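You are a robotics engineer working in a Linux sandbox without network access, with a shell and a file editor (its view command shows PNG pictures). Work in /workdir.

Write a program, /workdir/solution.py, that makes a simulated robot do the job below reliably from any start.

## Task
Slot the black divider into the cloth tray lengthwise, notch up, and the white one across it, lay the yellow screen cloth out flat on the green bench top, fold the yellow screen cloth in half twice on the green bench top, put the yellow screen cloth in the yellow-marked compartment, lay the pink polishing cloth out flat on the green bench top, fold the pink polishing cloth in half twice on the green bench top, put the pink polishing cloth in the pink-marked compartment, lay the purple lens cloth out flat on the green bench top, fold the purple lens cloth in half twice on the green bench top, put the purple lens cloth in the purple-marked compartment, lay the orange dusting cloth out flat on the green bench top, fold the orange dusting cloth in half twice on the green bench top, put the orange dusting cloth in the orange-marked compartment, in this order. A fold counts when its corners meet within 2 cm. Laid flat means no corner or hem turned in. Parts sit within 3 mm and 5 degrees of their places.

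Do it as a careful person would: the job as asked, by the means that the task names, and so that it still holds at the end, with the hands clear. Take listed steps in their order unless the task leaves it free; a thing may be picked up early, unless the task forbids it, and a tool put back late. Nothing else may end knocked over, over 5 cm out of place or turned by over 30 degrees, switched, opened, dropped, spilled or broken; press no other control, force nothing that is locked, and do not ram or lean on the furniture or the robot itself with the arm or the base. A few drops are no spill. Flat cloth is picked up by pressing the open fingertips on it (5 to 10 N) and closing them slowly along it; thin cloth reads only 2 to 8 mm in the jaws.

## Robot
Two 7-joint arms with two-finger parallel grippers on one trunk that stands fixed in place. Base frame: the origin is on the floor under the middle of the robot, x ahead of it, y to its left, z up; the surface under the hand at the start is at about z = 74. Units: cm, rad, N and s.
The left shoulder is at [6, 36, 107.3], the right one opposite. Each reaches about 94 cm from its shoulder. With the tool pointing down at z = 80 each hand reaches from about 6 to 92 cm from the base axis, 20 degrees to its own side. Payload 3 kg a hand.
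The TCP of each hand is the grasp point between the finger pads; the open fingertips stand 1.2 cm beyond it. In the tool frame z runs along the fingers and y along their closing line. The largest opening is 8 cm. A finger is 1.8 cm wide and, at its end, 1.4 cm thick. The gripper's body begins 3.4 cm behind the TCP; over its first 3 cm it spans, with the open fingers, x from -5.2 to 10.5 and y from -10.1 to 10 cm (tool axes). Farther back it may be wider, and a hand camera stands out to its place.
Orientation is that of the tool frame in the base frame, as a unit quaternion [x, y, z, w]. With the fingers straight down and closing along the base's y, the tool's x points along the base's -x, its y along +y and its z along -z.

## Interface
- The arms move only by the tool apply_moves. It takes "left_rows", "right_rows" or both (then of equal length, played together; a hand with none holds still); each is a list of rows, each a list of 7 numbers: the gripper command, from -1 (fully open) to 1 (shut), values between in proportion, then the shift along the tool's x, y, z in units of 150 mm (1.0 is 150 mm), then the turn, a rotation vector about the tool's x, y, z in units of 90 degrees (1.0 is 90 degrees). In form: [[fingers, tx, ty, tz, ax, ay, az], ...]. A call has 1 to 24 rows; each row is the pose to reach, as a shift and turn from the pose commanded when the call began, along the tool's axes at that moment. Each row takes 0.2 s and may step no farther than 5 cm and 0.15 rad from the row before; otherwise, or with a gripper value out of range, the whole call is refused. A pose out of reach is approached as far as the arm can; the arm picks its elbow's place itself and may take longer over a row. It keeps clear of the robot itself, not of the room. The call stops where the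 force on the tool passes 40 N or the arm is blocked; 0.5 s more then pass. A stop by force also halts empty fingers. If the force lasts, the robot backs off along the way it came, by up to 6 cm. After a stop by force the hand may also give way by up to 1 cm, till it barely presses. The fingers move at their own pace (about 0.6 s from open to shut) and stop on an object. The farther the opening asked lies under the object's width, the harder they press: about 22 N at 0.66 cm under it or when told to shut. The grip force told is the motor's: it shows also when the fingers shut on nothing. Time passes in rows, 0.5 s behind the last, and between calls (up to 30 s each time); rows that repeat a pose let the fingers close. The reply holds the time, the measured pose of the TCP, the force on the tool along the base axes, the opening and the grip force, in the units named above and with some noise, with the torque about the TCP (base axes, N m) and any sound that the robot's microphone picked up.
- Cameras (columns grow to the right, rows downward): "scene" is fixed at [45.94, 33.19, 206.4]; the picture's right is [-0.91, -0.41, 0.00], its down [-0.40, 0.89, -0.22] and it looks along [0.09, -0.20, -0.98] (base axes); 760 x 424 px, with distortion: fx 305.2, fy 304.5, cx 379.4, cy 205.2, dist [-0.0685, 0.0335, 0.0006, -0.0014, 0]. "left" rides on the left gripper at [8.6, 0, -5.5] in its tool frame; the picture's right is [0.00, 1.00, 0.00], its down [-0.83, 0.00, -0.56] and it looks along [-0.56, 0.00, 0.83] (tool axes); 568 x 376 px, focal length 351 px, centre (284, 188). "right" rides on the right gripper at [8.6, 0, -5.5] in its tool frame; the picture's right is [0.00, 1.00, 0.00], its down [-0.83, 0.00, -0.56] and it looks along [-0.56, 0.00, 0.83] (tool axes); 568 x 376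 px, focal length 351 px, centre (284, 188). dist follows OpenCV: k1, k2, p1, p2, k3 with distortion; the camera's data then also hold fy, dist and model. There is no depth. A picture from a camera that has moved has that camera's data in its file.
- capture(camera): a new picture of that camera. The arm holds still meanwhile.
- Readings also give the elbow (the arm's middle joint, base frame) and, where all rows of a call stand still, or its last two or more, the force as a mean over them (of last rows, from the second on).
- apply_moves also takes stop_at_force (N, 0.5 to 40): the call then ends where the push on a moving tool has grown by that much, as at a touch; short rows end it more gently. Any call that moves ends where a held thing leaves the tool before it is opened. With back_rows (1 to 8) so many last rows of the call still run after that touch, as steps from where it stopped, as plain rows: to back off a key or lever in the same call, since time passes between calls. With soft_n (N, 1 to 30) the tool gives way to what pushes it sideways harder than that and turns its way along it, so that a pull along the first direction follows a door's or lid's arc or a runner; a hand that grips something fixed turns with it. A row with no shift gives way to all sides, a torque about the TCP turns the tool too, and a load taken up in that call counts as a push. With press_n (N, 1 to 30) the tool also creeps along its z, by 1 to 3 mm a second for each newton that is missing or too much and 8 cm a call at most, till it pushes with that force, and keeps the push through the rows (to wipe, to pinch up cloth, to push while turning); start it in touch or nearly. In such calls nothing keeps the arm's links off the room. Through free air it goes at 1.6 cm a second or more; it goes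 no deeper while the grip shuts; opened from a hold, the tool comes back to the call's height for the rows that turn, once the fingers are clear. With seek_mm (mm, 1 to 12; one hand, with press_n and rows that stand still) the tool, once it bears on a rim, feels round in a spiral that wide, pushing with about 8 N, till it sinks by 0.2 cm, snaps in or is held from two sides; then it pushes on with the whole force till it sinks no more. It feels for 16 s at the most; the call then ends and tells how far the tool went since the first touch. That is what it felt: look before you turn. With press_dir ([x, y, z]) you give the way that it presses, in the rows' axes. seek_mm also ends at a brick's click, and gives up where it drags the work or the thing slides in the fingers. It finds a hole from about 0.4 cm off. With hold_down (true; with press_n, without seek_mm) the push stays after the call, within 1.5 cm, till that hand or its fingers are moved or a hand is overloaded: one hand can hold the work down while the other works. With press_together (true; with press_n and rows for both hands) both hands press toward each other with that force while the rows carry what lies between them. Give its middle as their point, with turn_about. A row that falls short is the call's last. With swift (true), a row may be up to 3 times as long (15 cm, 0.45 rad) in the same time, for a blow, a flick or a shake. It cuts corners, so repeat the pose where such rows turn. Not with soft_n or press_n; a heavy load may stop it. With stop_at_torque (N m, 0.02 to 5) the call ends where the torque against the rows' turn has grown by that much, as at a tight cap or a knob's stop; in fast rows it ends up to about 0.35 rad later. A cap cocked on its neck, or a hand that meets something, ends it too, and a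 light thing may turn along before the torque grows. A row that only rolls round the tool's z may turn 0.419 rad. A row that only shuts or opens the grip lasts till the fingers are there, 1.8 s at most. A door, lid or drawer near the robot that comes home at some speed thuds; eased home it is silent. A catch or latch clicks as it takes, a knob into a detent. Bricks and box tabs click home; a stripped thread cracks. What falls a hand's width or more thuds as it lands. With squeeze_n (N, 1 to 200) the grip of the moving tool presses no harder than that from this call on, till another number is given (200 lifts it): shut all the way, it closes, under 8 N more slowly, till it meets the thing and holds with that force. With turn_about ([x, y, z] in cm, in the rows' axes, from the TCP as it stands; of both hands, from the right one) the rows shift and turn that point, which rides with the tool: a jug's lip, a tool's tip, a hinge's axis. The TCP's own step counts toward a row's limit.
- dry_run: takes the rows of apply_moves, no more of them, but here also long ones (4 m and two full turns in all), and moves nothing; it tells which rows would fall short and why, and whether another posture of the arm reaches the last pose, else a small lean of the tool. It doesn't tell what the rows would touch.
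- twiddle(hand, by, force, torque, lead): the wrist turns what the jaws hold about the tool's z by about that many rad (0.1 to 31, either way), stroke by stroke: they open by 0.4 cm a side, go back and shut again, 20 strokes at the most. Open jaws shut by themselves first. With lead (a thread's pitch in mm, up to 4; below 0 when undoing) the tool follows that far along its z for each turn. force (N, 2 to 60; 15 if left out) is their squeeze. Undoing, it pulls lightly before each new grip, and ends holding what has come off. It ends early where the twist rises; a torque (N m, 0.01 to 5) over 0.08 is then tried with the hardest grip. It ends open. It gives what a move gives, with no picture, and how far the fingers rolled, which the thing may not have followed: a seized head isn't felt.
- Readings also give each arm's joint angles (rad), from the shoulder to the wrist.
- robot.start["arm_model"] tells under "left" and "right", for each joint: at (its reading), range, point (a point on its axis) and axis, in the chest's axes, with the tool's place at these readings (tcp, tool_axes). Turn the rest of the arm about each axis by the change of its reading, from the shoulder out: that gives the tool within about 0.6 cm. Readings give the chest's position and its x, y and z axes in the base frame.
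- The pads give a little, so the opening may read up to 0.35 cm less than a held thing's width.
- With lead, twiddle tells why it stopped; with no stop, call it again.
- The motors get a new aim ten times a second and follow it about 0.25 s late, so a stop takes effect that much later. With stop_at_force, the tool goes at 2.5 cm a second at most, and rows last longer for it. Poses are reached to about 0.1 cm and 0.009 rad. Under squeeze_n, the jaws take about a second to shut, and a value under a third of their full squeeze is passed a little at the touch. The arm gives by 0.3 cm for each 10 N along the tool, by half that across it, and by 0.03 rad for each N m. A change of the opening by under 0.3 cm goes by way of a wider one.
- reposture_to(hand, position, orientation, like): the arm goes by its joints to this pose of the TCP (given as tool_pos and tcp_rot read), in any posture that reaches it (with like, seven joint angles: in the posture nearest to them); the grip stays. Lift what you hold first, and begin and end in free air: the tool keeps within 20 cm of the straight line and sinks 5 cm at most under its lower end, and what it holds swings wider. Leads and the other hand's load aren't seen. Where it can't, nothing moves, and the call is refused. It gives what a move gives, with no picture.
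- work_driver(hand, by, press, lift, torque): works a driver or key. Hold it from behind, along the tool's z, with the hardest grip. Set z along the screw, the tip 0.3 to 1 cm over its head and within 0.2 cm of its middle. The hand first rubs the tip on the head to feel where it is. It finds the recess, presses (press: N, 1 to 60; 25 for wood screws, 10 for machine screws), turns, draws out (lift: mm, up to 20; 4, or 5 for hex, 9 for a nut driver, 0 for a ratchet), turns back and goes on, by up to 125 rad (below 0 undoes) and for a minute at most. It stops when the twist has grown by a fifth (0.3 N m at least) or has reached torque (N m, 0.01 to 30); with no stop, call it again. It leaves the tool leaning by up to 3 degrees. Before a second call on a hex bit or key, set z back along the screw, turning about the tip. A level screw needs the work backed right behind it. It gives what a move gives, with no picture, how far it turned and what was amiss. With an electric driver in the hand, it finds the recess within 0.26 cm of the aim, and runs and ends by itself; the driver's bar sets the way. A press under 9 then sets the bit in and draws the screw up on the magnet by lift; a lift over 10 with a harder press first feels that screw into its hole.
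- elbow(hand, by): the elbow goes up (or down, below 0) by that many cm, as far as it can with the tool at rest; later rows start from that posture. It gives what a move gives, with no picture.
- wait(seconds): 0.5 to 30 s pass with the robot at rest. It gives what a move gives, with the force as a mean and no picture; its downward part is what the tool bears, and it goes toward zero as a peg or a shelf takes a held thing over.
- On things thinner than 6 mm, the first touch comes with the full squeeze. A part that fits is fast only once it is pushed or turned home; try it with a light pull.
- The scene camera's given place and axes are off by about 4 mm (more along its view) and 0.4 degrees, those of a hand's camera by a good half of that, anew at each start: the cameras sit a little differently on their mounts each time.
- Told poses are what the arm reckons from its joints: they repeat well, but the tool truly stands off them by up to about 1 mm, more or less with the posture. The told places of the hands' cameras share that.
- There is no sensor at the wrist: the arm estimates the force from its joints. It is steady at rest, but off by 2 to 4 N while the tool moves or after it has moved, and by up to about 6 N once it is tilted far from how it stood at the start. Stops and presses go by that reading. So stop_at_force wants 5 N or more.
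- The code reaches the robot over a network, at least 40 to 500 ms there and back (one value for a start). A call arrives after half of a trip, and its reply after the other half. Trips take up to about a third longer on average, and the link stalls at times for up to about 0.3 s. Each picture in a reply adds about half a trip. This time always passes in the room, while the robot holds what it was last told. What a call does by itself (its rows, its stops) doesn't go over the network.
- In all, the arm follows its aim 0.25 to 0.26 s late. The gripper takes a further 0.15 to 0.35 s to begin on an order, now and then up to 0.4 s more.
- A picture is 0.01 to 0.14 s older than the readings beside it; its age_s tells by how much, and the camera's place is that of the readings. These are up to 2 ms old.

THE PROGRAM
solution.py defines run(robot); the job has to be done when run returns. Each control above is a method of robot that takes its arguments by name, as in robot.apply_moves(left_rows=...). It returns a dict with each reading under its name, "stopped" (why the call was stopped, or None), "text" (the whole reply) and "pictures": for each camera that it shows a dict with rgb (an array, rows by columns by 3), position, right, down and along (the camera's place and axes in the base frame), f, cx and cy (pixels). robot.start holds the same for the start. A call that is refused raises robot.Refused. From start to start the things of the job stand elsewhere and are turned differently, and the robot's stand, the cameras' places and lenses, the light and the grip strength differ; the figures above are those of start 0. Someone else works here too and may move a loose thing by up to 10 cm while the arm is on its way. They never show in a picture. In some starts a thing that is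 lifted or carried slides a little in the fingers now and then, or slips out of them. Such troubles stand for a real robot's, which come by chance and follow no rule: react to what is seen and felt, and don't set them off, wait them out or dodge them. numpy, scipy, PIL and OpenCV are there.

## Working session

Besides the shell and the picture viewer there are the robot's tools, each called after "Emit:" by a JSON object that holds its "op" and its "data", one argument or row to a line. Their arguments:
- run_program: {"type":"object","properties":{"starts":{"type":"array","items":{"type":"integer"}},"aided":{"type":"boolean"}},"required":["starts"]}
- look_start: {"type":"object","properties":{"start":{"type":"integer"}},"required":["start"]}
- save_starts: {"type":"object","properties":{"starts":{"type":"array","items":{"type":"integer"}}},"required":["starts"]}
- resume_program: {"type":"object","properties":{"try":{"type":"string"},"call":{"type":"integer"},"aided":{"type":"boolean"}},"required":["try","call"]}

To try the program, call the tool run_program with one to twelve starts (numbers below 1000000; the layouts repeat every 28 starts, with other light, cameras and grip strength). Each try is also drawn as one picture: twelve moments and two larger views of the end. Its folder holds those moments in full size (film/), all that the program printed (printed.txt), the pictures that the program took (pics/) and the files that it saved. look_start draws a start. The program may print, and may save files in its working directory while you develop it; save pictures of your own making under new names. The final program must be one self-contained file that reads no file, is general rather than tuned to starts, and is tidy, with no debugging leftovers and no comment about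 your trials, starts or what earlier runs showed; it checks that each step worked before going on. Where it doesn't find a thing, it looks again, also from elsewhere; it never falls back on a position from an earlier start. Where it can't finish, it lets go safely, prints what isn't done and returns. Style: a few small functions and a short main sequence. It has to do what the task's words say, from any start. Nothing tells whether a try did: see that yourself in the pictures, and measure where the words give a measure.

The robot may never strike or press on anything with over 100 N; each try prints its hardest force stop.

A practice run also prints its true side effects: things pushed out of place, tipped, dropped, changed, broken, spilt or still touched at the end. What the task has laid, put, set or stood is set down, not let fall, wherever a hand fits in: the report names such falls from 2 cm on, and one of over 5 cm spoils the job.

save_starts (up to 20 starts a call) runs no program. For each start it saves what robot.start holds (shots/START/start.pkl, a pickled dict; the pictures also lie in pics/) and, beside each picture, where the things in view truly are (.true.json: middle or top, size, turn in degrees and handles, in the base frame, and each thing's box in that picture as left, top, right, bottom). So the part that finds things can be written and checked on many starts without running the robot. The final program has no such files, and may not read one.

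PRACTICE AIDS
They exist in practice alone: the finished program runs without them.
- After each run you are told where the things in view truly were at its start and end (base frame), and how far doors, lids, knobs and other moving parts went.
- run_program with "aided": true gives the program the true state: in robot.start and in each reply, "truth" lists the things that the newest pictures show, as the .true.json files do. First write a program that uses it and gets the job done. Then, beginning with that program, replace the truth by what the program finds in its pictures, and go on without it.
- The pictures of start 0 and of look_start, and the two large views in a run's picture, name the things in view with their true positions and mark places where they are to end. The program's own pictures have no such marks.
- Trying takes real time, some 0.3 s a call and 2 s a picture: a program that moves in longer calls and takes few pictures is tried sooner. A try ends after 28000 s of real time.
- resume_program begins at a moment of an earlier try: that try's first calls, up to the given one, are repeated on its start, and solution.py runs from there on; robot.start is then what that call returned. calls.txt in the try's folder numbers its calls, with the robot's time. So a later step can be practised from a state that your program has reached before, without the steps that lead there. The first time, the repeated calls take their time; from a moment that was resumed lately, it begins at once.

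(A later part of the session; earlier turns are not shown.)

Emit:
{"op": "run_program", "data": {
  "starts": [205,206,207,208,209,210,211,212,213,217,219,223],
  "aided": true
}}

```text
start 205: the program ran to its end; ended at 1112 s after 430 calls; force stops 0; side effects: none; picture: runs/127_start205/film.png
truly, at the start (base frame, cm): black divider middle [68.6, -1.6, 76.5], turned -81.0 degrees; white divider middle [73.7, -0.8, 76.5], turned -81.0 degrees; yellow screen cloth middle [35.2, 27.4, 75.7], its own corners [[38.9, 26.5, 74.1], [34.3, 35.1, 74.1], [31.3, 21.8, 74.6], [36.6, 16.1, 74.2]], 22% lying open; green bench top top [63.0, 2.5, 74.0], turned 90.0 degrees; yellow-marked compartment top [36.3, -22.8, 74.4], turned -90.0 degrees; pink polishing cloth middle [37.8, 51.6, 75.8], its own corners [[39.9, 44.9, 74.1], [32.3, 53.0, 74.1], [33.4, 63.5, 74.1], [42.4, 48.2, 74.2]], 38% lying open; pink-marked compartment top [53.7, -22.8, 74.4], turned -90.0 degrees; purple lens cloth middle [56.8, 46.0, 75.6], its own corners [[58.8, 49.8, 74.1], [51.6, 54.9, 74.1], [52.2, 47.7, 76.4], [56.3, 38.7, 74.1]], 35% lying open; orange dusting cloth middle [60.3, 25.3, 75.5], its own corners [[54.5, 19.2, 74.8], [51.6, 26.9, 74.1], [65.7, 37.4, 74.3], [71.7, 22.7, 74.1]], 36% lying open; orange-marked compartment top [53.7, -39.2, 74.4], turned -90.0 degrees; cloth tray middle [45.0, -31.0, 76.0], turned -90.0 degrees; divider stand middle [71.2, -1.2, 75.0], turned -81.0 degrees
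truly, at the end (base frame, cm): black divider middle [45.1, -31.1, 76.1], turned -180.0 degrees; white divider middle [45.1, -31.0, 76.1], turned -90.0 degrees; yellow screen cloth middle [38.4, -22.7, 76.5], its own corners [[33.6, -18.8, 74.5], [41.2, -15.6, 74.6], [33.5, -23.4, 77.6], [35.4, -28.3, 74.5]], 19% lying open; green bench top top [63.0, 2.5, 74.0], turned 90.0 degrees; yellow-marked compartment top [36.3, -22.9, 74.4], turned -90.0 degrees; pink polishing cloth middle [55.6, -23.5, 77.0], its own corners [[49.4, -27.3, 75.2], [52.6, -18.6, 74.5], [57.9, -22.2, 74.5], [58.9, -27.0, 74.5]], 29% lying open; pink-marked compartment top [53.7, -22.9, 74.4], turned -90.0 degrees; purple lens cloth middle [36.0, -40.1, 74.9], its own corners [[40.4, -34.0, 74.5], [40.4, -33.4, 74.7], [42.0, -34.0, 74.5], [40.2, -33.5, 75.2]], 27% lying open; purple-marked compartment top [36.3, -39.3, 74.4], turned -90.0 degrees; orange dusting cloth middle [81.8, 35.9, 76.7], its own corners [[77.2, 29.7, 77.1], [75.5, 38.6, 74.2], [83.8, 40.5, 74.1], [86.2, 33.4, 74.1]], 21% lying open; orange-marked compartment top [53.7, -39.3, 74.4], turned -90.0 degrees; black lead middle [56.9, -71.7, 74.3]; black test plug middle [68.4, -67.7, 74.5], turned -90.0 degrees; black test plug middle [68.4, -75.7, 74.5], turned -90.0 degrees; cloth tray middle [45.0, -31.1, 76.0], turned -90.0 degrees; red lead middle [56.9, -87.7, 74.3]

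start 206: the program ran to its end; ended at 388 s after 181 calls; force stops 0; side effects: none; picture: runs/127_start206/film.png
truly, at the start (base frame, cm): black divider middle [67.7, 8.5, 76.5], turned -83.0 degrees; white divider middle [72.8, 9.2, 76.5], turned -83.0 degrees; yellow screen cloth middle [35.2, 32.4, 75.7], its own corners [[38.9, 31.5, 74.1], [34.3, 40.1, 74.1], [31.3, 26.8, 74.6], [36.6, 21.1, 74.2]], 22% lying open; green bench top top [63.0, 7.5, 74.0], turned 90.0 degrees; yellow-marked compartment top [36.3, -17.8, 74.4], turned -90.0 degrees; pink polishing cloth middle [37.8, 56.6, 75.8], its own corners [[39.9, 49.9, 74.1], [32.3, 58.0, 74.1], [33.5, 68.5, 74.1], [43.0, 52.8, 74.1]], 38% lying open; pink-marked compartment top [53.7, -17.8, 74.4], turned -90.0 degrees; purple lens cloth middle [58.4, 54.9, 75.7], its own corners [[60.9, 58.4, 74.1], [54.4, 65.1, 74.1], [45.5, 55.2, 75.2], [59.2, 46.2, 74.1]], 41% lying open; orange dusting cloth middle [67.4, 31.3, 76.4], its own corners [[68.2, 23.8, 75.1], [60.9, 30.4, 74.1], [58.3, 36.5, 74.8], [76.1, 33.9, 74.1]], 32% lying open; orange-marked compartment top [53.7, -34.2, 74.4], turned -90.0 degrees; cloth tray middle [45.0, -26.0, 76.0], turned -90.0 degrees; divider stand middle [70.2, 8.8, 75.0], turned -83.0 degrees
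truly, at the end (base frame, cm): black divider middle [49.6, 19.7, 75.7], turned -135.0 degrees; white divider middle [72.8, 9.1, 76.5], turned -83.0 degrees; yellow screen cloth middle [35.2, 32.4, 75.7], its own corners [[38.9, 31.5, 74.1], [34.3, 40.1, 74.1], [31.3, 26.8, 74.6], [36.6, 21.1, 74.2]], 22% lying open; green bench top top [63.0, 7.5, 74.0], turned 90.0 degrees; yellow-marked compartment top [36.1, -17.5, 74.4], turned -90.0 degrees; pink polishing cloth middle [37.8, 56.6, 75.8], its own corners [[39.9, 49.9, 74.1], [32.3, 58.0, 74.1], [33.5, 68.5, 74.1], [43.0, 52.8, 74.1]], 38% lying open; pink-marked compartment top [53.5, -17.6, 74.4], turned -90.0 degrees; purple lens cloth middle [58.4, 54.9, 75.7], its own corners [[60.9, 58.4, 74.1], [54.4, 65.1, 74.1], [45.5, 55.2, 75.2], [59.2, 46.2, 74.1]], 41% lying open; purple-marked compartment top [36.1, -33.9, 74.4], turned -90.0 degrees; orange dusting cloth middle [82.3, 38.4, 75.8], its own corners [[87.6, 35.1, 74.1], [76.2, 35.9, 74.1], [75.8, 39.1, 74.1], [83.4, 45.5, 74.1]], 23% lying open; orange-marked compartment top [53.5, -34.0, 74.4], turned -90.0 degrees; black lead middle [56.9, -66.7, 74.3]; black test plug middle [68.4, -62.7, 74.5], turned -90.0 degrees; black test plug middle [68.4, -70.7, 74.5], turned -90.0 degrees; red lead middle [56.9, -82.7, 74.3]; red test plug middle [68.4, -78.7, 74.5], turned -90.0 degrees
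Stopped because the black divider was not found. Not done: the black divider, the white divider, the yellow cloth, the pink cloth, the purple cloth, the orange cloth

start 207: the program ran to its end; ended at 1112 s after 470 calls; force stops 0; side effects: none; picture: runs/127_start207/film.png
truly, at the start (base frame, cm): black divider middle [68.0, 3.0, 76.5], turned -92.0 degrees; white divider middle [73.2, 2.9, 76.5], turned -92.0 degrees; yellow screen cloth middle [35.2, 27.4, 75.7], its own corners [[38.9, 26.5, 74.1], [34.3, 35.1, 74.1], [31.3, 21.8, 74.6], [36.6, 16.1, 74.2]], 22% lying open; green bench top top [63.0, 2.5, 74.0], turned 90.0 degrees; yellow-marked compartment top [36.3, -22.8, 74.4], turned -90.0 degrees; pink polishing cloth middle [37.8, 51.6, 75.8], its own corners [[39.9, 44.9, 74.1], [32.3, 53.0, 74.1], [33.4, 63.5, 74.1], [42.4, 48.2, 74.2]], 38% lying open; pink-marked compartment top [53.7, -22.8, 74.4], turned -90.0 degrees; purple lens cloth middle [61.7, 46.5, 75.5], its own corners [[64.1, 49.3, 74.1], [57.6, 56.2, 74.1], [48.3, 46.4, 75.8], [61.2, 37.8, 74.1]], 42% lying open; purple-marked compartment top [36.3, -39.2, 74.4], turned -90.0 degrees; orange dusting cloth middle [64.0, 24.7, 75.8], its own corners [[61.2, 17.9, 74.3], [56.0, 23.4, 74.1], [62.6, 23.0, 77.3], [74.7, 26.7, 74.2]], 30% lying open; orange-marked compartment top [53.7, -39.2, 74.4], turned -90.0 degrees; divider stand middle [70.6, 2.9, 75.0], turned -92.0 degrees; cloth tray middle [45.0, -31.0, 76.0], turned -90.0 degrees
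truly, at the end (base frame, cm): black divider middle [45.1, -31.2, 76.1], turned 180.0 degrees; white divider middle [45.1, -31.2, 76.1], turned -90.0 degrees; yellow screen cloth middle [39.0, -22.9, 76.7], its own corners [[34.1, -23.7, 74.5], [42.7, -19.1, 74.5], [31.5, -24.4, 75.0], [40.8, -28.3, 74.5]], 22% lying open; green bench top top [63.0, 2.5, 74.0], turned 90.0 degrees; yellow-marked compartment top [36.4, -23.0, 74.4], turned -90.0 degrees; pink polishing cloth middle [35.3, 10.2, 74.3], its own corners [[45.3, 1.2, 74.1], [45.4, 1.1, 74.3], [22.2, 8.5, 73.9], [27.9, 8.1, 74.1]], 49% lying open; pink-marked compartment top [53.8, -23.0, 74.4], turned -90.0 degrees; purple lens cloth middle [61.7, 46.5, 75.5], its own corners [[64.1, 49.3, 74.1], [57.6, 56.2, 74.1], [48.3, 46.4, 75.8], [61.2, 37.8, 74.1]], 42% lying open; purple-marked compartment top [36.4, -39.4, 74.4], turned -90.0 degrees; orange dusting cloth middle [82.9, 35.2, 75.8], its own corners [[78.1, 31.7, 74.3], [73.6, 36.9, 74.1], [81.7, 35.5, 74.1], [85.4, 30.5, 74.3]], 26% lying open; orange-marked compartment top [53.8, -39.4, 74.4], turned -90.0 degrees; black lead middle [56.9, -71.7, 74.3]; black test plug middle [68.4, -67.7, 74.5], turned -90.0 degrees; black test plug middle [68.4, -75.7, 74.5], turned -90.0 degrees; cloth tray middle [45.1, -31.2, 76.0], turned -90.0 degrees; red lead middle [56.9, -87.7, 74.3]

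start 208: the program ran to its end; ended at 1196 s after 521 calls; force stops 0; side effects: none; picture: runs/127_start208/film.png
truly, at the start (base frame, cm): black divider middle [68.8, -0.5, 76.5], turned -89.0 degrees; white divider middle [74.0, -0.4, 76.5], turned -89.0 degrees; yellow screen cloth middle [35.2, 27.4, 75.7], its own corners [[38.9, 26.5, 74.1], [34.3, 35.1, 74.1], [31.3, 21.8, 74.6], [36.6, 16.1, 74.2]], 22% lying open; green bench top top [63.0, 2.5, 74.0], turned 90.0 degrees; yellow-marked compartment top [36.3, -22.8, 74.4], turned -90.0 degrees; pink polishing cloth middle [37.9, 51.6, 75.8], its own corners [[39.9, 44.9, 74.1], [32.4, 53.0, 74.1], [33.5, 63.5, 74.1], [42.5, 48.2, 74.2]], 38% lying open; pink-marked compartment top [53.7, -22.8, 74.4], turned -90.0 degrees; purple lens cloth middle [63.2, 50.3, 75.3], its own corners [[65.6, 53.7, 74.1], [60.1, 61.3, 74.1], [49.9, 46.6, 74.1], [62.9, 42.6, 74.1]], 43% lying open; purple-marked compartment top [36.3, -39.2, 74.4], turned -90.0 degrees; orange dusting cloth middle [66.4, 24.8, 75.4], its own corners [[63.5, 17.2, 74.4], [58.8, 23.2, 74.1], [59.0, 36.1, 74.6], [78.7, 28.7, 74.2]], 43% lying open; orange-marked compartment top [53.7, -39.2, 74.4], turned -90.0 degrees; cloth tray middle [45.0, -31.0, 76.0], turned -90.0 degrees; divider stand middle [71.4, -0.4, 75.0], turned -89.0 degrees
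truly, at the end (base frame, cm): black divider middle [45.0, -31.1, 76.1], turned 180.0 degrees; white divider middle [45.1, -31.0, 76.1], turned -90.0 degrees; yellow screen cloth middle [39.7, -20.9, 77.1], its own corners [[37.9, -16.3, 75.0], [42.1, -21.5, 74.5], [33.9, -21.3, 75.7], [37.9, -28.5, 74.9]], 18% lying open; green bench top top [63.0, 2.5, 74.0], turned 90.0 degrees; yellow-marked compartment top [36.3, -22.9, 74.4], turned -90.0 degrees; pink polishing cloth middle [53.9, -21.3, 77.5], its own corners [[54.1, -22.0, 75.1], [48.0, -18.9, 74.5], [53.0, -20.3, 75.4], [55.6, -28.1, 74.5]], 23% lying open; pink-marked compartment top [53.7, -22.9, 74.4], turned -90.0 degrees; purple lens cloth middle [35.6, -39.7, 74.8], its own corners [[41.0, -33.6, 74.9], [41.3, -34.0, 74.9], [40.4, -33.4, 75.3], [40.4, -33.8, 74.5]], 27% lying open; purple-marked compartment top [36.3, -39.3, 74.4], turned -90.0 degrees; orange dusting cloth middle [29.1, 12.8, 74.4], its own corners [[21.1, 10.6, 73.3], [22.1, 8.6, 74.4], [22.3, 8.5, 74.1], [21.5, 10.8, 74.5]], 28% lying open; orange-marked compartment top [53.7, -39.3, 74.4], turned -90.0 degrees; black lead middle [56.9, -71.7, 74.3]; black test plug middle [68.4, -67.7, 74.5], turned -90.0 degrees; cloth tray middle [45.0, -31.1, 76.0], turned -90.0 degrees; red lead middle [56.9, -87.7, 74.3]

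start 209: the program ran to its end; ended at 1044 s after 435 calls; force stops 0; side effects: none; picture: runs/127_start209/film.png
truly, at the start (base frame, cm): black divider middle [67.4, -5.9, 76.5], turned -87.0 degrees; white divider middle [72.6, -5.6, 76.5], turned -87.0 degrees; yellow screen cloth middle [35.2, 27.4, 75.7], its own corners [[38.9, 26.5, 74.1], [34.3, 35.1, 74.1], [31.3, 21.8, 74.6], [36.6, 16.1, 74.2]], 22% lying open; green bench top top [63.0, 2.5, 74.0], turned 90.0 degrees; yellow-marked compartment top [36.3, -22.8, 74.4], turned -90.0 degrees; pink polishing cloth middle [37.8, 51.6, 75.8], its own corners [[39.9, 44.9, 74.1], [32.3, 53.0, 74.1], [33.4, 63.5, 74.1], [42.4, 48.2, 74.2]], 38% lying open; pink-marked compartment top [53.7, -22.8, 74.4], turned -90.0 degrees; purple lens cloth middle [60.4, 44.5, 75.6], its own corners [[63.0, 49.0, 74.1], [56.1, 53.9, 74.1], [46.1, 44.6, 74.7], [59.6, 39.3, 74.8]], 45% lying open; purple-marked compartment top [36.3, -39.2, 74.4], turned -90.0 degrees; orange dusting cloth middle [61.1, 22.0, 75.8], its own corners [[57.9, 16.4, 74.1], [53.4, 22.8, 74.1], [56.4, 34.0, 74.2], [73.3, 21.7, 74.1]], 38% lying open; orange-marked compartment top [53.7, -39.2, 74.4], turned -90.0 degrees; cloth tray middle [45.0, -31.0, 76.0], turned -90.0 degrees; divider stand middle [70.0, -5.7, 75.0], turned -87.0 degrees
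truly, at the end (base frame, cm): black divider middle [45.0, -31.2, 76.1], turned -180.0 degrees; white divider middle [45.0, -31.3, 76.1], turned -90.0 degrees; yellow screen cloth middle [35.9, -23.5, 74.8], its own corners [[41.9, -18.0, 74.9], [41.2, -17.6, 75.7], [41.7, -18.1, 74.5], [42.2, -18.3, 74.6]], 28% lying open; green bench top top [63.0, 2.5, 74.0], turned 90.0 degrees; yellow-marked compartment top [36.3, -23.0, 74.4], turned -90.0 degrees; pink polishing cloth middle [29.1, 12.2, 74.5], its own corners [[22.9, 7.7, 74.2], [22.4, 9.8, 75.4], [21.7, 8.9, 74.3], [22.7, 7.6, 74.4]], 29% lying open; pink-marked compartment top [53.7, -23.0, 74.4], turned -90.0 degrees; purple lens cloth middle [60.4, 44.5, 75.6], its own corners [[63.0, 49.0, 74.1], [56.1, 53.9, 74.1], [46.1, 44.6, 74.7], [59.6, 39.3, 74.8]], 45% lying open; purple-marked compartment top [36.4, -39.4, 74.4], turned -90.0 degrees; orange dusting cloth middle [81.8, 32.9, 76.4], its own corners [[80.7, 33.8, 75.4], [74.7, 26.1, 74.2], [77.4, 37.6, 74.1], [87.4, 33.4, 74.1]], 24% lying open; orange-marked compartment top [53.8, -39.4, 74.4], turned -90.0 degrees; black lead middle [56.9, -71.7, 74.3]; black test plug middle [68.4, -67.7, 74.5], turned -90.0 degrees; black test plug middle [68.4, -75.7, 74.5], turned -90.0 degrees; cloth tray middle [45.1, -31.2, 76.0], turned -90.0 degrees; red lead middle [56.9, -87.7, 74.3]

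start 210: the program ran to its end; ended at 1012 s after 400 calls; force stops 0; side effects: none; picture: runs/127_start210/film.png
truly, at the start (base frame, cm): black divider middle [69.3, 8.2, 76.5], turned -101.0 degrees; white divider middle [74.4, 7.2, 76.5], turned -101.0 degrees; yellow screen cloth middle [35.2, 32.4, 75.7], its own corners [[38.9, 31.5, 74.1], [34.3, 40.1, 74.1], [31.3, 26.8, 74.6], [36.6, 21.1, 74.2]], 22% lying open; green bench top top [63.0, 7.5, 74.0], turned 90.0 degrees; yellow-marked compartment top [36.3, -17.8, 74.4], turned -90.0 degrees; pink polishing cloth middle [37.8, 56.6, 75.8], its own corners [[39.9, 49.9, 74.1], [32.3, 58.0, 74.1], [33.4, 68.5, 74.1], [42.4, 53.2, 74.2]], 38% lying open; pink-marked compartment top [53.7, -17.8, 74.4], turned -90.0 degrees; purple lens cloth middle [55.8, 50.3, 75.9], its own corners [[57.0, 53.7, 74.1], [51.0, 59.1, 74.1], [52.3, 55.2, 75.9], [54.9, 42.7, 74.1]], 31% lying open; purple-marked compartment top [36.3, -34.2, 74.4], turned -90.0 degrees; orange dusting cloth middle [66.0, 30.5, 75.5], its own corners [[63.2, 23.3, 74.1], [57.9, 29.6, 74.1], [59.1, 41.0, 74.5], [77.7, 33.1, 74.2]], 40% lying open; orange-marked compartment top [53.7, -34.2, 74.4], turned -90.0 degrees; cloth tray middle [45.0, -26.0, 76.0], turned -90.0 degrees; divider stand middle [71.9, 7.7, 75.0], turned -101.0 degrees
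truly, at the end (base frame, cm): black divider middle [45.1, -26.1, 76.1], turned 0.0 degrees; white divider middle [45.1, -26.2, 76.1], turned -90.0 degrees; yellow screen cloth middle [37.6, -16.6, 77.1], its own corners [[36.1, -16.5, 74.5], [42.2, -19.1, 74.5], [36.0, -11.6, 80.4], [37.6, -20.4, 74.6]], 17% lying open; green bench top top [63.0, 7.5, 74.0], turned 90.0 degrees; yellow-marked compartment top [36.4, -17.9, 74.4], turned -90.0 degrees; pink polishing cloth middle [54.9, -20.0, 76.8], its own corners [[49.7, -23.7, 74.5], [53.9, -12.8, 74.6], [60.6, -16.6, 74.5], [55.5, -25.4, 74.5]], 26% lying open; pink-marked compartment top [53.8, -17.8, 74.4], turned -90.0 degrees; purple lens cloth middle [36.0, -34.7, 74.8], its own corners [[41.1, -28.4, 75.3], [41.4, -29.0, 74.5], [41.8, -28.8, 74.6], [41.9, -29.1, 74.8]], 27% lying open; purple-marked compartment top [36.4, -34.3, 74.4], turned -90.0 degrees; orange dusting cloth middle [81.5, 39.9, 76.2], its own corners [[79.0, 36.7, 75.4], [72.7, 38.5, 74.2], [84.7, 41.7, 74.3], [89.6, 37.7, 74.1]], 21% lying open; orange-marked compartment top [53.8, -34.2, 74.4], turned -90.0 degrees; cloth tray middle [45.1, -26.1, 76.0], turned -90.0 degrees

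start 211: the program ran to its end; ended at 1073 s after 438 calls; force stops 0; side effects: none; picture: runs/127_start211/film.png
truly, at the start (base frame, cm): black divider middle [69.1, 6.0, 76.5], turned -99.0 degrees; white divider middle [74.2, 5.2, 76.5], turned -99.0 degrees; yellow screen cloth middle [35.2, 32.4, 75.7], its own corners [[38.9, 31.5, 74.1], [34.3, 40.1, 74.1], [31.3, 26.8, 74.6], [36.6, 21.1, 74.2]], 22% lying open; green bench top top [63.0, 7.5, 74.0], turned 90.0 degrees; yellow-marked compartment top [36.3, -17.8, 74.4], turned -90.0 degrees; pink polishing cloth middle [37.9, 56.6, 75.8], its own corners [[39.9, 49.9, 74.1], [32.4, 58.0, 74.1], [33.5, 68.5, 74.1], [42.5, 53.2, 74.2]], 38% lying open; pink-marked compartment top [53.7, -17.8, 74.4], turned -90.0 degrees; purple lens cloth middle [61.7, 57.4, 75.5], its own corners [[63.1, 62.0, 74.1], [58.1, 66.2, 74.1], [49.4, 61.2, 75.6], [59.7, 52.1, 74.6]], 40% lying open; purple-marked compartment top [36.3, -34.2, 74.4], turned -90.0 degrees; orange dusting cloth middle [64.7, 32.9, 75.8], its own corners [[62.9, 26.4, 74.1], [56.6, 32.9, 74.1], [56.9, 42.4, 74.2], [76.6, 36.6, 74.1]], 40% lying open; orange-marked compartment top [53.7, -34.2, 74.4], turned -90.0 degrees; cloth tray middle [45.0, -26.0, 76.0], turned -90.0 degrees; divider stand middle [71.7, 5.6, 75.0], turned -99.0 degrees
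truly, at the end (base frame, cm): black divider middle [45.2, -26.0, 76.1], turned 0.0 degrees; white divider middle [45.2, -26.0, 76.1], turned -90.0 degrees; yellow screen cloth middle [36.9, -16.8, 76.3], its own corners [[36.9, -10.5, 74.9], [40.6, -15.8, 74.5], [43.3, -18.4, 75.7], [38.1, -23.0, 74.5]], 22% lying open; green bench top top [63.0, 7.5, 74.0], turned 90.0 degrees; yellow-marked compartment top [36.5, -17.8, 74.4], turned -90.0 degrees; pink polishing cloth middle [55.9, -19.6, 76.9], its own corners [[51.3, -22.4, 75.0], [53.4, -12.3, 74.5], [57.6, -15.8, 74.5], [62.1, -24.3, 74.5]], 23% lying open; pink-marked compartment top [53.9, -17.8, 74.4], turned -90.0 degrees; purple lens cloth middle [29.5, 11.8, 74.6], its own corners [[23.0, 7.5, 74.1], [23.2, 7.0, 74.1], [23.0, 7.0, 74.3], [23.2, 6.8, 74.4]], 27% lying open; purple-marked compartment top [36.5, -34.2, 74.4], turned -90.0 degrees; orange dusting cloth middle [80.6, 41.3, 76.1], its own corners [[77.8, 38.4, 74.1], [74.0, 41.1, 74.1], [76.4, 41.1, 74.1], [86.3, 43.3, 74.1]], 23% lying open; orange-marked compartment top [53.9, -34.2, 74.4], turned -90.0 degrees; black lead middle [56.9, -66.7, 74.3]; black test plug middle [68.4, -62.7, 74.5], turned -90.0 degrees; black test plug middle [68.4, -70.8, 74.5], turned -90.0 degrees; red lead middle [56.9, -82.7, 74.3]; red test plug middle [68.4, -78.7, 74.5], turned -90.0 degrees

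start 212: the program ran to its end; ended at 1019 s after 428 calls; force stops 0; side effects: none; picture: runs/127_start212/film.png
truly, at the start (base frame, cm): black divider middle [69.1, -14.9, 76.5], turned -101.0 degrees; white divider middle [74.2, -15.8, 76.5], turned -101.0 degrees; yellow screen cloth middle [35.2, 17.4, 75.7], its own corners [[38.9, 16.5, 74.1], [34.3, 25.1, 74.1], [31.3, 11.8, 74.6], [36.6, 6.1, 74.2]], 22% lying open; green bench top top [63.0, -7.5, 74.0], turned 90.0 degrees; yellow-marked compartment top [36.3, -32.8, 74.4], turned -90.0 degrees; pink polishing cloth middle [37.8, 41.6, 75.8], its own corners [[39.9, 34.9, 74.1], [32.4, 43.0, 74.1], [33.5, 53.5, 74.1], [42.5, 38.2, 74.2]], 38% lying open; pink-marked compartment top [53.7, -32.8, 74.4], turned -90.0 degrees; purple lens cloth middle [55.6, 33.9, 75.7], its own corners [[57.7, 36.4, 74.1], [49.7, 42.3, 74.1], [43.3, 33.8, 75.8], [56.0, 25.4, 74.1]], 40% lying open; orange dusting cloth middle [61.0, 9.1, 75.7], its own corners [[57.3, 2.8, 74.2], [53.6, 11.3, 74.1], [57.6, 21.2, 74.3], [73.2, 8.3, 74.1]], 39% lying open; orange-marked compartment top [53.7, -49.2, 74.4], turned -90.0 degrees; cloth tray middle [45.0, -41.0, 76.0], turned -90.0 degrees; divider stand middle [71.7, -15.3, 75.0], turned -101.0 degrees
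truly, at the end (base frame, cm): black divider middle [44.8, -41.1, 76.1], turned -180.0 degrees; white divider middle [44.8, -41.2, 76.1], turned -90.0 degrees; yellow screen cloth middle [39.0, -33.2, 76.9], its own corners [[36.0, -32.3, 74.5], [44.2, -34.9, 74.8], [33.2, -32.6, 74.5], [35.6, -31.6, 74.7]], 17% lying open; green bench top top [63.0, -7.5, 74.0], turned 90.0 degrees; yellow-marked compartment top [36.1, -32.9, 74.4], turned -90.0 degrees; pink polishing cloth middle [53.0, -33.9, 74.8], its own corners [[58.5, -28.2, 74.9], [58.1, -28.1, 75.0], [58.3, -27.8, 74.5], [58.3, -27.5, 74.8]], 26% lying open; pink-marked compartment top [53.5, -32.9, 74.4], turned -90.0 degrees; purple lens cloth middle [35.9, -49.3, 74.8], its own corners [[42.9, -43.7, 74.5], [41.3, -42.7, 75.1], [39.9, -43.9, 74.5], [40.2, -43.6, 74.7]], 29% lying open; purple-marked compartment top [36.1, -49.3, 74.4], turned -90.0 degrees; orange dusting cloth middle [81.3, 26.3, 76.2], its own corners [[77.6, 21.3, 74.1], [76.0, 27.8, 74.1], [78.3, 31.6, 74.4], [85.2, 21.5, 74.3]], 25% lying open; orange-marked compartment top [53.5, -49.3, 74.4], turned -90.0 degrees; cloth tray middle [44.8, -41.1, 76.0], turned -90.0 degrees

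start 213: the program ran to its end; ended at 964 s after 355 calls; force stops 0; side effects: none; picture: runs/127_start213/film.png
truly, at the start (base frame, cm): black divider middle [68.6, -7.5, 76.5], turned -95.0 degrees; white divider middle [73.8, -8.0, 76.5], turned -95.0 degrees; yellow screen cloth middle [35.2, 27.4, 75.7], its own corners [[38.9, 26.5, 74.1], [34.3, 35.1, 74.1], [31.3, 21.8, 74.6], [36.6, 16.1, 74.2]], 22% lying open; green bench top top [63.0, 2.5, 74.0], turned 90.0 degrees; yellow-marked compartment top [36.3, -22.8, 74.4], turned -90.0 degrees; pink polishing cloth middle [37.8, 51.6, 75.8], its own corners [[39.9, 44.9, 74.1], [32.3, 53.0, 74.1], [33.4, 63.5, 74.1], [42.4, 48.2, 74.2]], 38% lying open; pink-marked compartment top [53.7, -22.8, 74.4], turned -90.0 degrees; purple lens cloth middle [60.6, 54.3, 75.7], its own corners [[62.8, 56.2, 74.1], [56.8, 64.9, 75.6], [55.6, 56.0, 76.1], [62.6, 47.1, 74.1]], 36% lying open; purple-marked compartment top [36.3, -39.2, 74.4], turned -90.0 degrees; orange dusting cloth middle [63.6, 23.3, 75.4], its own corners [[61.2, 16.2, 74.3], [57.1, 21.6, 74.1], [53.0, 31.2, 74.2], [75.2, 29.0, 74.1]], 42% lying open; orange-marked compartment top [53.7, -39.2, 74.4], turned -90.0 degrees; cloth tray middle [45.0, -31.0, 76.0], turned -90.0 degrees; divider stand middle [71.2, -7.8, 75.0], turned -95.0 degrees
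truly, at the end (base frame, cm): black divider middle [45.0, -30.9, 76.1], turned -180.0 degrees; white divider middle [45.0, -30.9, 76.1], turned -90.0 degrees; yellow screen cloth middle [37.1, -21.9, 76.4], its own corners [[35.0, -20.5, 74.5], [44.3, -21.6, 74.6], [33.4, -22.2, 77.5], [38.7, -25.6, 74.5]], 23% lying open; green bench top top [63.0, 2.5, 74.0], turned 90.0 degrees; yellow-marked compartment top [36.3, -22.8, 74.4], turned -90.0 degrees; pink polishing cloth middle [55.1, -20.7, 77.1], its own corners [[53.2, -23.8, 74.5], [54.3, -16.5, 74.5], [54.5, -20.7, 74.9], [57.7, -28.0, 74.5]], 21% lying open; purple lens cloth middle [37.4, -39.3, 76.6], its own corners [[42.0, -43.2, 74.6], [38.3, -31.2, 77.2], [29.1, -40.8, 74.5], [42.5, -44.1, 74.5]], 29% lying open; orange dusting cloth middle [50.7, 14.4, 76.3], its own corners [[47.1, 11.4, 75.8], [47.4, 10.0, 76.1], [49.2, 10.0, 74.1], [43.9, 11.5, 74.1]], 18% lying open; orange-marked compartment top [53.8, -39.1, 74.4], turned -90.0 degrees; black lead middle [56.9, -71.7, 74.3]; black test plug middle [68.4, -67.7, 74.5], turned -90.0 degrees; black test plug middle [68.4, -75.7, 74.5], turned -90.0 degrees; cloth tray middle [45.0, -31.0, 76.0], turned -90.0 degrees; red lead middle [56.9, -87.7, 74.3]

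start 217: the program ran to its end; ended at 682 s after 281 calls; force stops 0; side effects: none; picture: runs/127_start217/film.png
truly, at the start (base frame, cm): black divider middle [67.5, -21.2, 76.5], turned -92.0 degrees; white divider middle [72.7, -21.3, 76.5], turned -92.0 degrees; yellow screen cloth middle [35.2, 17.4, 75.7], its own corners [[38.9, 16.5, 74.1], [34.3, 25.1, 74.1], [31.3, 11.8, 74.6], [36.6, 6.1, 74.2]], 22% lying open; green bench top top [63.0, -7.5, 74.0], turned 90.0 degrees; pink polishing cloth middle [37.8, 41.6, 75.8], its own corners [[39.9, 34.9, 74.1], [32.4, 43.0, 74.1], [33.5, 53.5, 74.1], [42.5, 38.2, 74.2]], 38% lying open; pink-marked compartment top [53.7, -32.8, 74.4], turned -90.0 degrees; purple lens cloth middle [63.7, 37.3, 76.0], its own corners [[64.4, 38.8, 74.1], [58.5, 43.7, 74.1], [51.8, 38.6, 74.1], [64.2, 27.9, 74.1]], 34% lying open; orange dusting cloth middle [61.6, 10.1, 75.9], its own corners [[57.0, 5.0, 74.7], [52.6, 10.5, 74.1], [58.8, 12.4, 75.7], [74.0, 10.6, 74.1]], 36% lying open; orange-marked compartment top [53.7, -49.2, 74.4], turned -90.0 degrees; cloth tray middle [45.0, -41.0, 76.0], turned -90.0 degrees; divider stand middle [70.1, -21.3, 75.0], turned -92.0 degrees
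truly, at the end (base frame, cm): black divider middle [44.5, -41.1, 76.1], turned 180.0 degrees; white divider middle [44.5, -41.1, 76.1], turned -90.0 degrees; yellow screen cloth middle [38.5, -34.3, 76.4], its own corners [[38.5, -36.7, 74.5], [44.2, -36.3, 74.5], [33.9, -33.6, 74.6], [33.6, -32.1, 74.6]], 16% lying open; green bench top top [63.0, -7.5, 74.0], turned 90.0 degrees; pink polishing cloth middle [52.9, -27.4, 77.4], its own corners [[53.1, -26.6, 74.5], [47.8, -23.4, 74.1], [52.5, -30.0, 75.3], [55.0, -34.8, 74.5]], 25% lying open; pink-marked compartment top [53.2, -33.0, 74.4], turned -90.0 degrees; purple lens cloth middle [42.4, -34.7, 78.8], its own corners [[48.2, -37.7, 74.5], [41.1, -35.3, 78.1], [33.7, -29.1, 74.6], [37.9, -40.0, 77.6]], 25% lying open; purple-marked compartment top [35.8, -49.3, 74.4], turned -90.0 degrees; orange dusting cloth middle [52.8, -49.5, 74.8], its own corners [[58.7, -43.8, 74.8], [58.4, -43.7, 74.7], [58.5, -43.9, 74.5], [58.5, -44.1, 75.0]], 27% lying open; orange-marked compartment top [53.2, -49.4, 74.4], turned -90.0 degrees; cloth tray middle [44.5, -41.1, 76.0], turned -90.0 degrees; black lead middle [56.9, -81.7, 74.3]; black test plug middle [68.4, -77.7, 74.5], turned -90.0 degrees

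start 219: the program ran to its end; ended at 1004 s after 424 calls; force stops 1, the hardest at 40 N; side effects: none; picture: runs/127_start219/film.png
truly, at the start (base frame, cm): black divider middle [68.6, 13.0, 76.5], turned -96.0 degrees; white divider middle [73.8, 12.4, 76.5], turned -96.0 degrees; yellow screen cloth middle [35.2, 37.4, 75.7], its own corners [[38.9, 36.5, 74.1], [34.3, 45.1, 74.1], [31.3, 31.8, 74.6], [36.6, 26.1, 74.2]], 22% lying open; green bench top top [63.0, 12.5, 74.0], turned 90.0 degrees; yellow-marked compartment top [36.3, -12.8, 74.4], turned -90.0 degrees; pink polishing cloth middle [37.8, 61.6, 75.8], its own corners [[39.9, 54.9, 74.1], [32.3, 63.0, 74.1], [33.4, 73.5, 74.1], [42.4, 58.2, 74.2]], 38% lying open; pink-marked compartment top [53.7, -12.8, 74.4], turned -90.0 degrees; purple lens cloth middle [63.0, 55.3, 75.4], its own corners [[65.5, 59.5, 74.1], [59.5, 64.7, 74.1], [49.8, 58.2, 76.4], [61.7, 48.3, 74.1]], 42% lying open; purple-marked compartment top [36.3, -29.2, 74.4], turned -90.0 degrees; orange dusting cloth middle [63.7, 31.3, 75.9], its own corners [[62.0, 25.9, 74.2], [56.3, 33.0, 74.1], [56.8, 41.5, 75.8], [75.5, 33.8, 74.2]], 38% lying open; orange-marked compartment top [53.7, -29.2, 74.4], turned -90.0 degrees; cloth tray middle [45.0, -21.0, 76.0], turned -90.0 degrees; divider stand middle [71.2, 12.7, 75.0], turned -96.0 degrees
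truly, at the end (base frame, cm): black divider middle [44.8, -21.0, 76.1], turned 0.0 degrees; white divider middle [44.7, -21.0, 76.1], turned -90.0 degrees; yellow screen cloth middle [37.7, -12.2, 76.6], its own corners [[33.5, -8.2, 74.5], [41.9, -6.4, 74.5], [32.1, -12.6, 74.5], [36.4, -17.9, 74.5]], 20% lying open; green bench top top [63.0, 12.5, 74.0], turned 90.0 degrees; yellow-marked compartment top [36.0, -12.7, 74.4], turned -90.0 degrees; pink polishing cloth middle [54.3, -14.9, 76.5], its own corners [[50.3, -16.6, 77.2], [53.7, -8.2, 74.5], [61.2, -14.0, 74.5], [54.6, -18.6, 74.5]], 21% lying open; pink-marked compartment top [53.4, -12.7, 74.4], turned -90.0 degrees; purple lens cloth middle [36.0, -29.2, 74.8], its own corners [[41.6, -23.5, 75.6], [41.9, -23.3, 75.1], [41.5, -23.3, 74.5], [41.2, -23.3, 75.8]], 25% lying open; purple-marked compartment top [36.1, -29.1, 74.4], turned -90.0 degrees; orange dusting cloth middle [81.3, 44.9, 76.1], its own corners [[81.8, 42.8, 74.1], [74.7, 47.9, 74.4], [74.1, 45.6, 74.2], [86.5, 46.0, 74.1]], 20% lying open; orange-marked compartment top [53.5, -29.1, 74.4], turned -90.0 degrees; cloth tray middle [44.8, -20.9, 76.0], turned -90.0 degrees

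start 223: the program ran to its end; ended at 1140 s after 475 calls; force stops 0; side effects: none; picture: runs/127_start223/film.png
truly, at the start (base frame, cm): black divider middle [67.5, 3.9, 76.5], turned -91.0 degrees; white divider middle [72.7, 3.8, 76.5], turned -91.0 degrees; yellow screen cloth middle [35.2, 37.4, 75.7], its own corners [[38.9, 36.5, 74.1], [34.3, 45.1, 74.1], [31.3, 31.8, 74.6], [36.6, 26.1, 74.2]], 22% lying open; green bench top top [63.0, 12.5, 74.0], turned 90.0 degrees; yellow-marked compartment top [36.3, -12.8, 74.4], turned -90.0 degrees; pink polishing cloth middle [37.9, 61.6, 75.8], its own corners [[39.9, 54.9, 74.1], [32.4, 63.0, 74.1], [33.5, 73.5, 74.1], [42.5, 58.2, 74.2]], 38% lying open; pink-marked compartment top [53.7, -12.8, 74.4], turned -90.0 degrees; purple lens cloth middle [64.8, 57.0, 75.8], its own corners [[66.8, 60.0, 74.1], [62.8, 66.6, 74.3], [52.3, 60.7, 74.7], [62.9, 50.2, 74.1]], 34% lying open; purple-marked compartment top [36.3, -29.2, 74.4], turned -90.0 degrees; orange dusting cloth middle [62.4, 39.1, 75.7], its own corners [[58.1, 32.5, 74.2], [55.2, 39.7, 74.2], [63.8, 39.4, 77.3], [74.0, 38.3, 74.1]], 31% lying open; orange-marked compartment top [53.7, -29.2, 74.4], turned -90.0 degrees; cloth tray middle [45.0, -21.0, 76.0], turned -90.0 degrees; divider stand middle [70.1, 3.9, 75.0], turned -91.0 degrees
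truly, at the end (base frame, cm): black divider middle [45.0, -21.1, 76.1], turned 0.0 degrees; white divider middle [45.0, -21.1, 76.1], turned -90.0 degrees; yellow screen cloth middle [36.0, -13.4, 74.8], its own corners [[41.2, -6.9, 74.9], [40.3, -7.2, 75.2], [41.6, -7.9, 74.5], [42.2, -7.9, 74.6]], 28% lying open; green bench top top [63.0, 12.5, 74.0], turned 90.0 degrees; yellow-marked compartment top [36.3, -12.9, 74.4], turned -90.0 degrees; pink polishing cloth middle [44.0, 19.0, 74.5], its own corners [[50.8, 22.5, 74.6], [34.6, 5.1, 74.7], [55.1, 10.5, 74.9], [49.7, 35.0, 74.1]], 63% lying open; pink-marked compartment top [53.7, -12.9, 74.4], turned -90.0 degrees; purple lens cloth middle [64.8, 56.9, 75.8], its own corners [[66.8, 60.0, 74.1], [62.8, 66.6, 74.3], [52.2, 60.7, 74.6], [62.9, 50.1, 74.1]], 34% lying open; purple-marked compartment top [36.3, -29.3, 74.4], turned -90.0 degrees; orange dusting cloth middle [82.6, 46.0, 76.2], its own corners [[79.8, 39.2, 74.2], [73.7, 46.0, 74.1], [82.3, 50.2, 74.1], [92.2, 45.2, 74.1]], 25% lying open; orange-marked compartment top [53.7, -29.3, 74.4], turned -90.0 degrees; cloth tray middle [45.0, -21.1, 76.0], turned -90.0 degrees; divider stand middle [69.9, 3.9, 75.0], turned -92.0 degrees
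```

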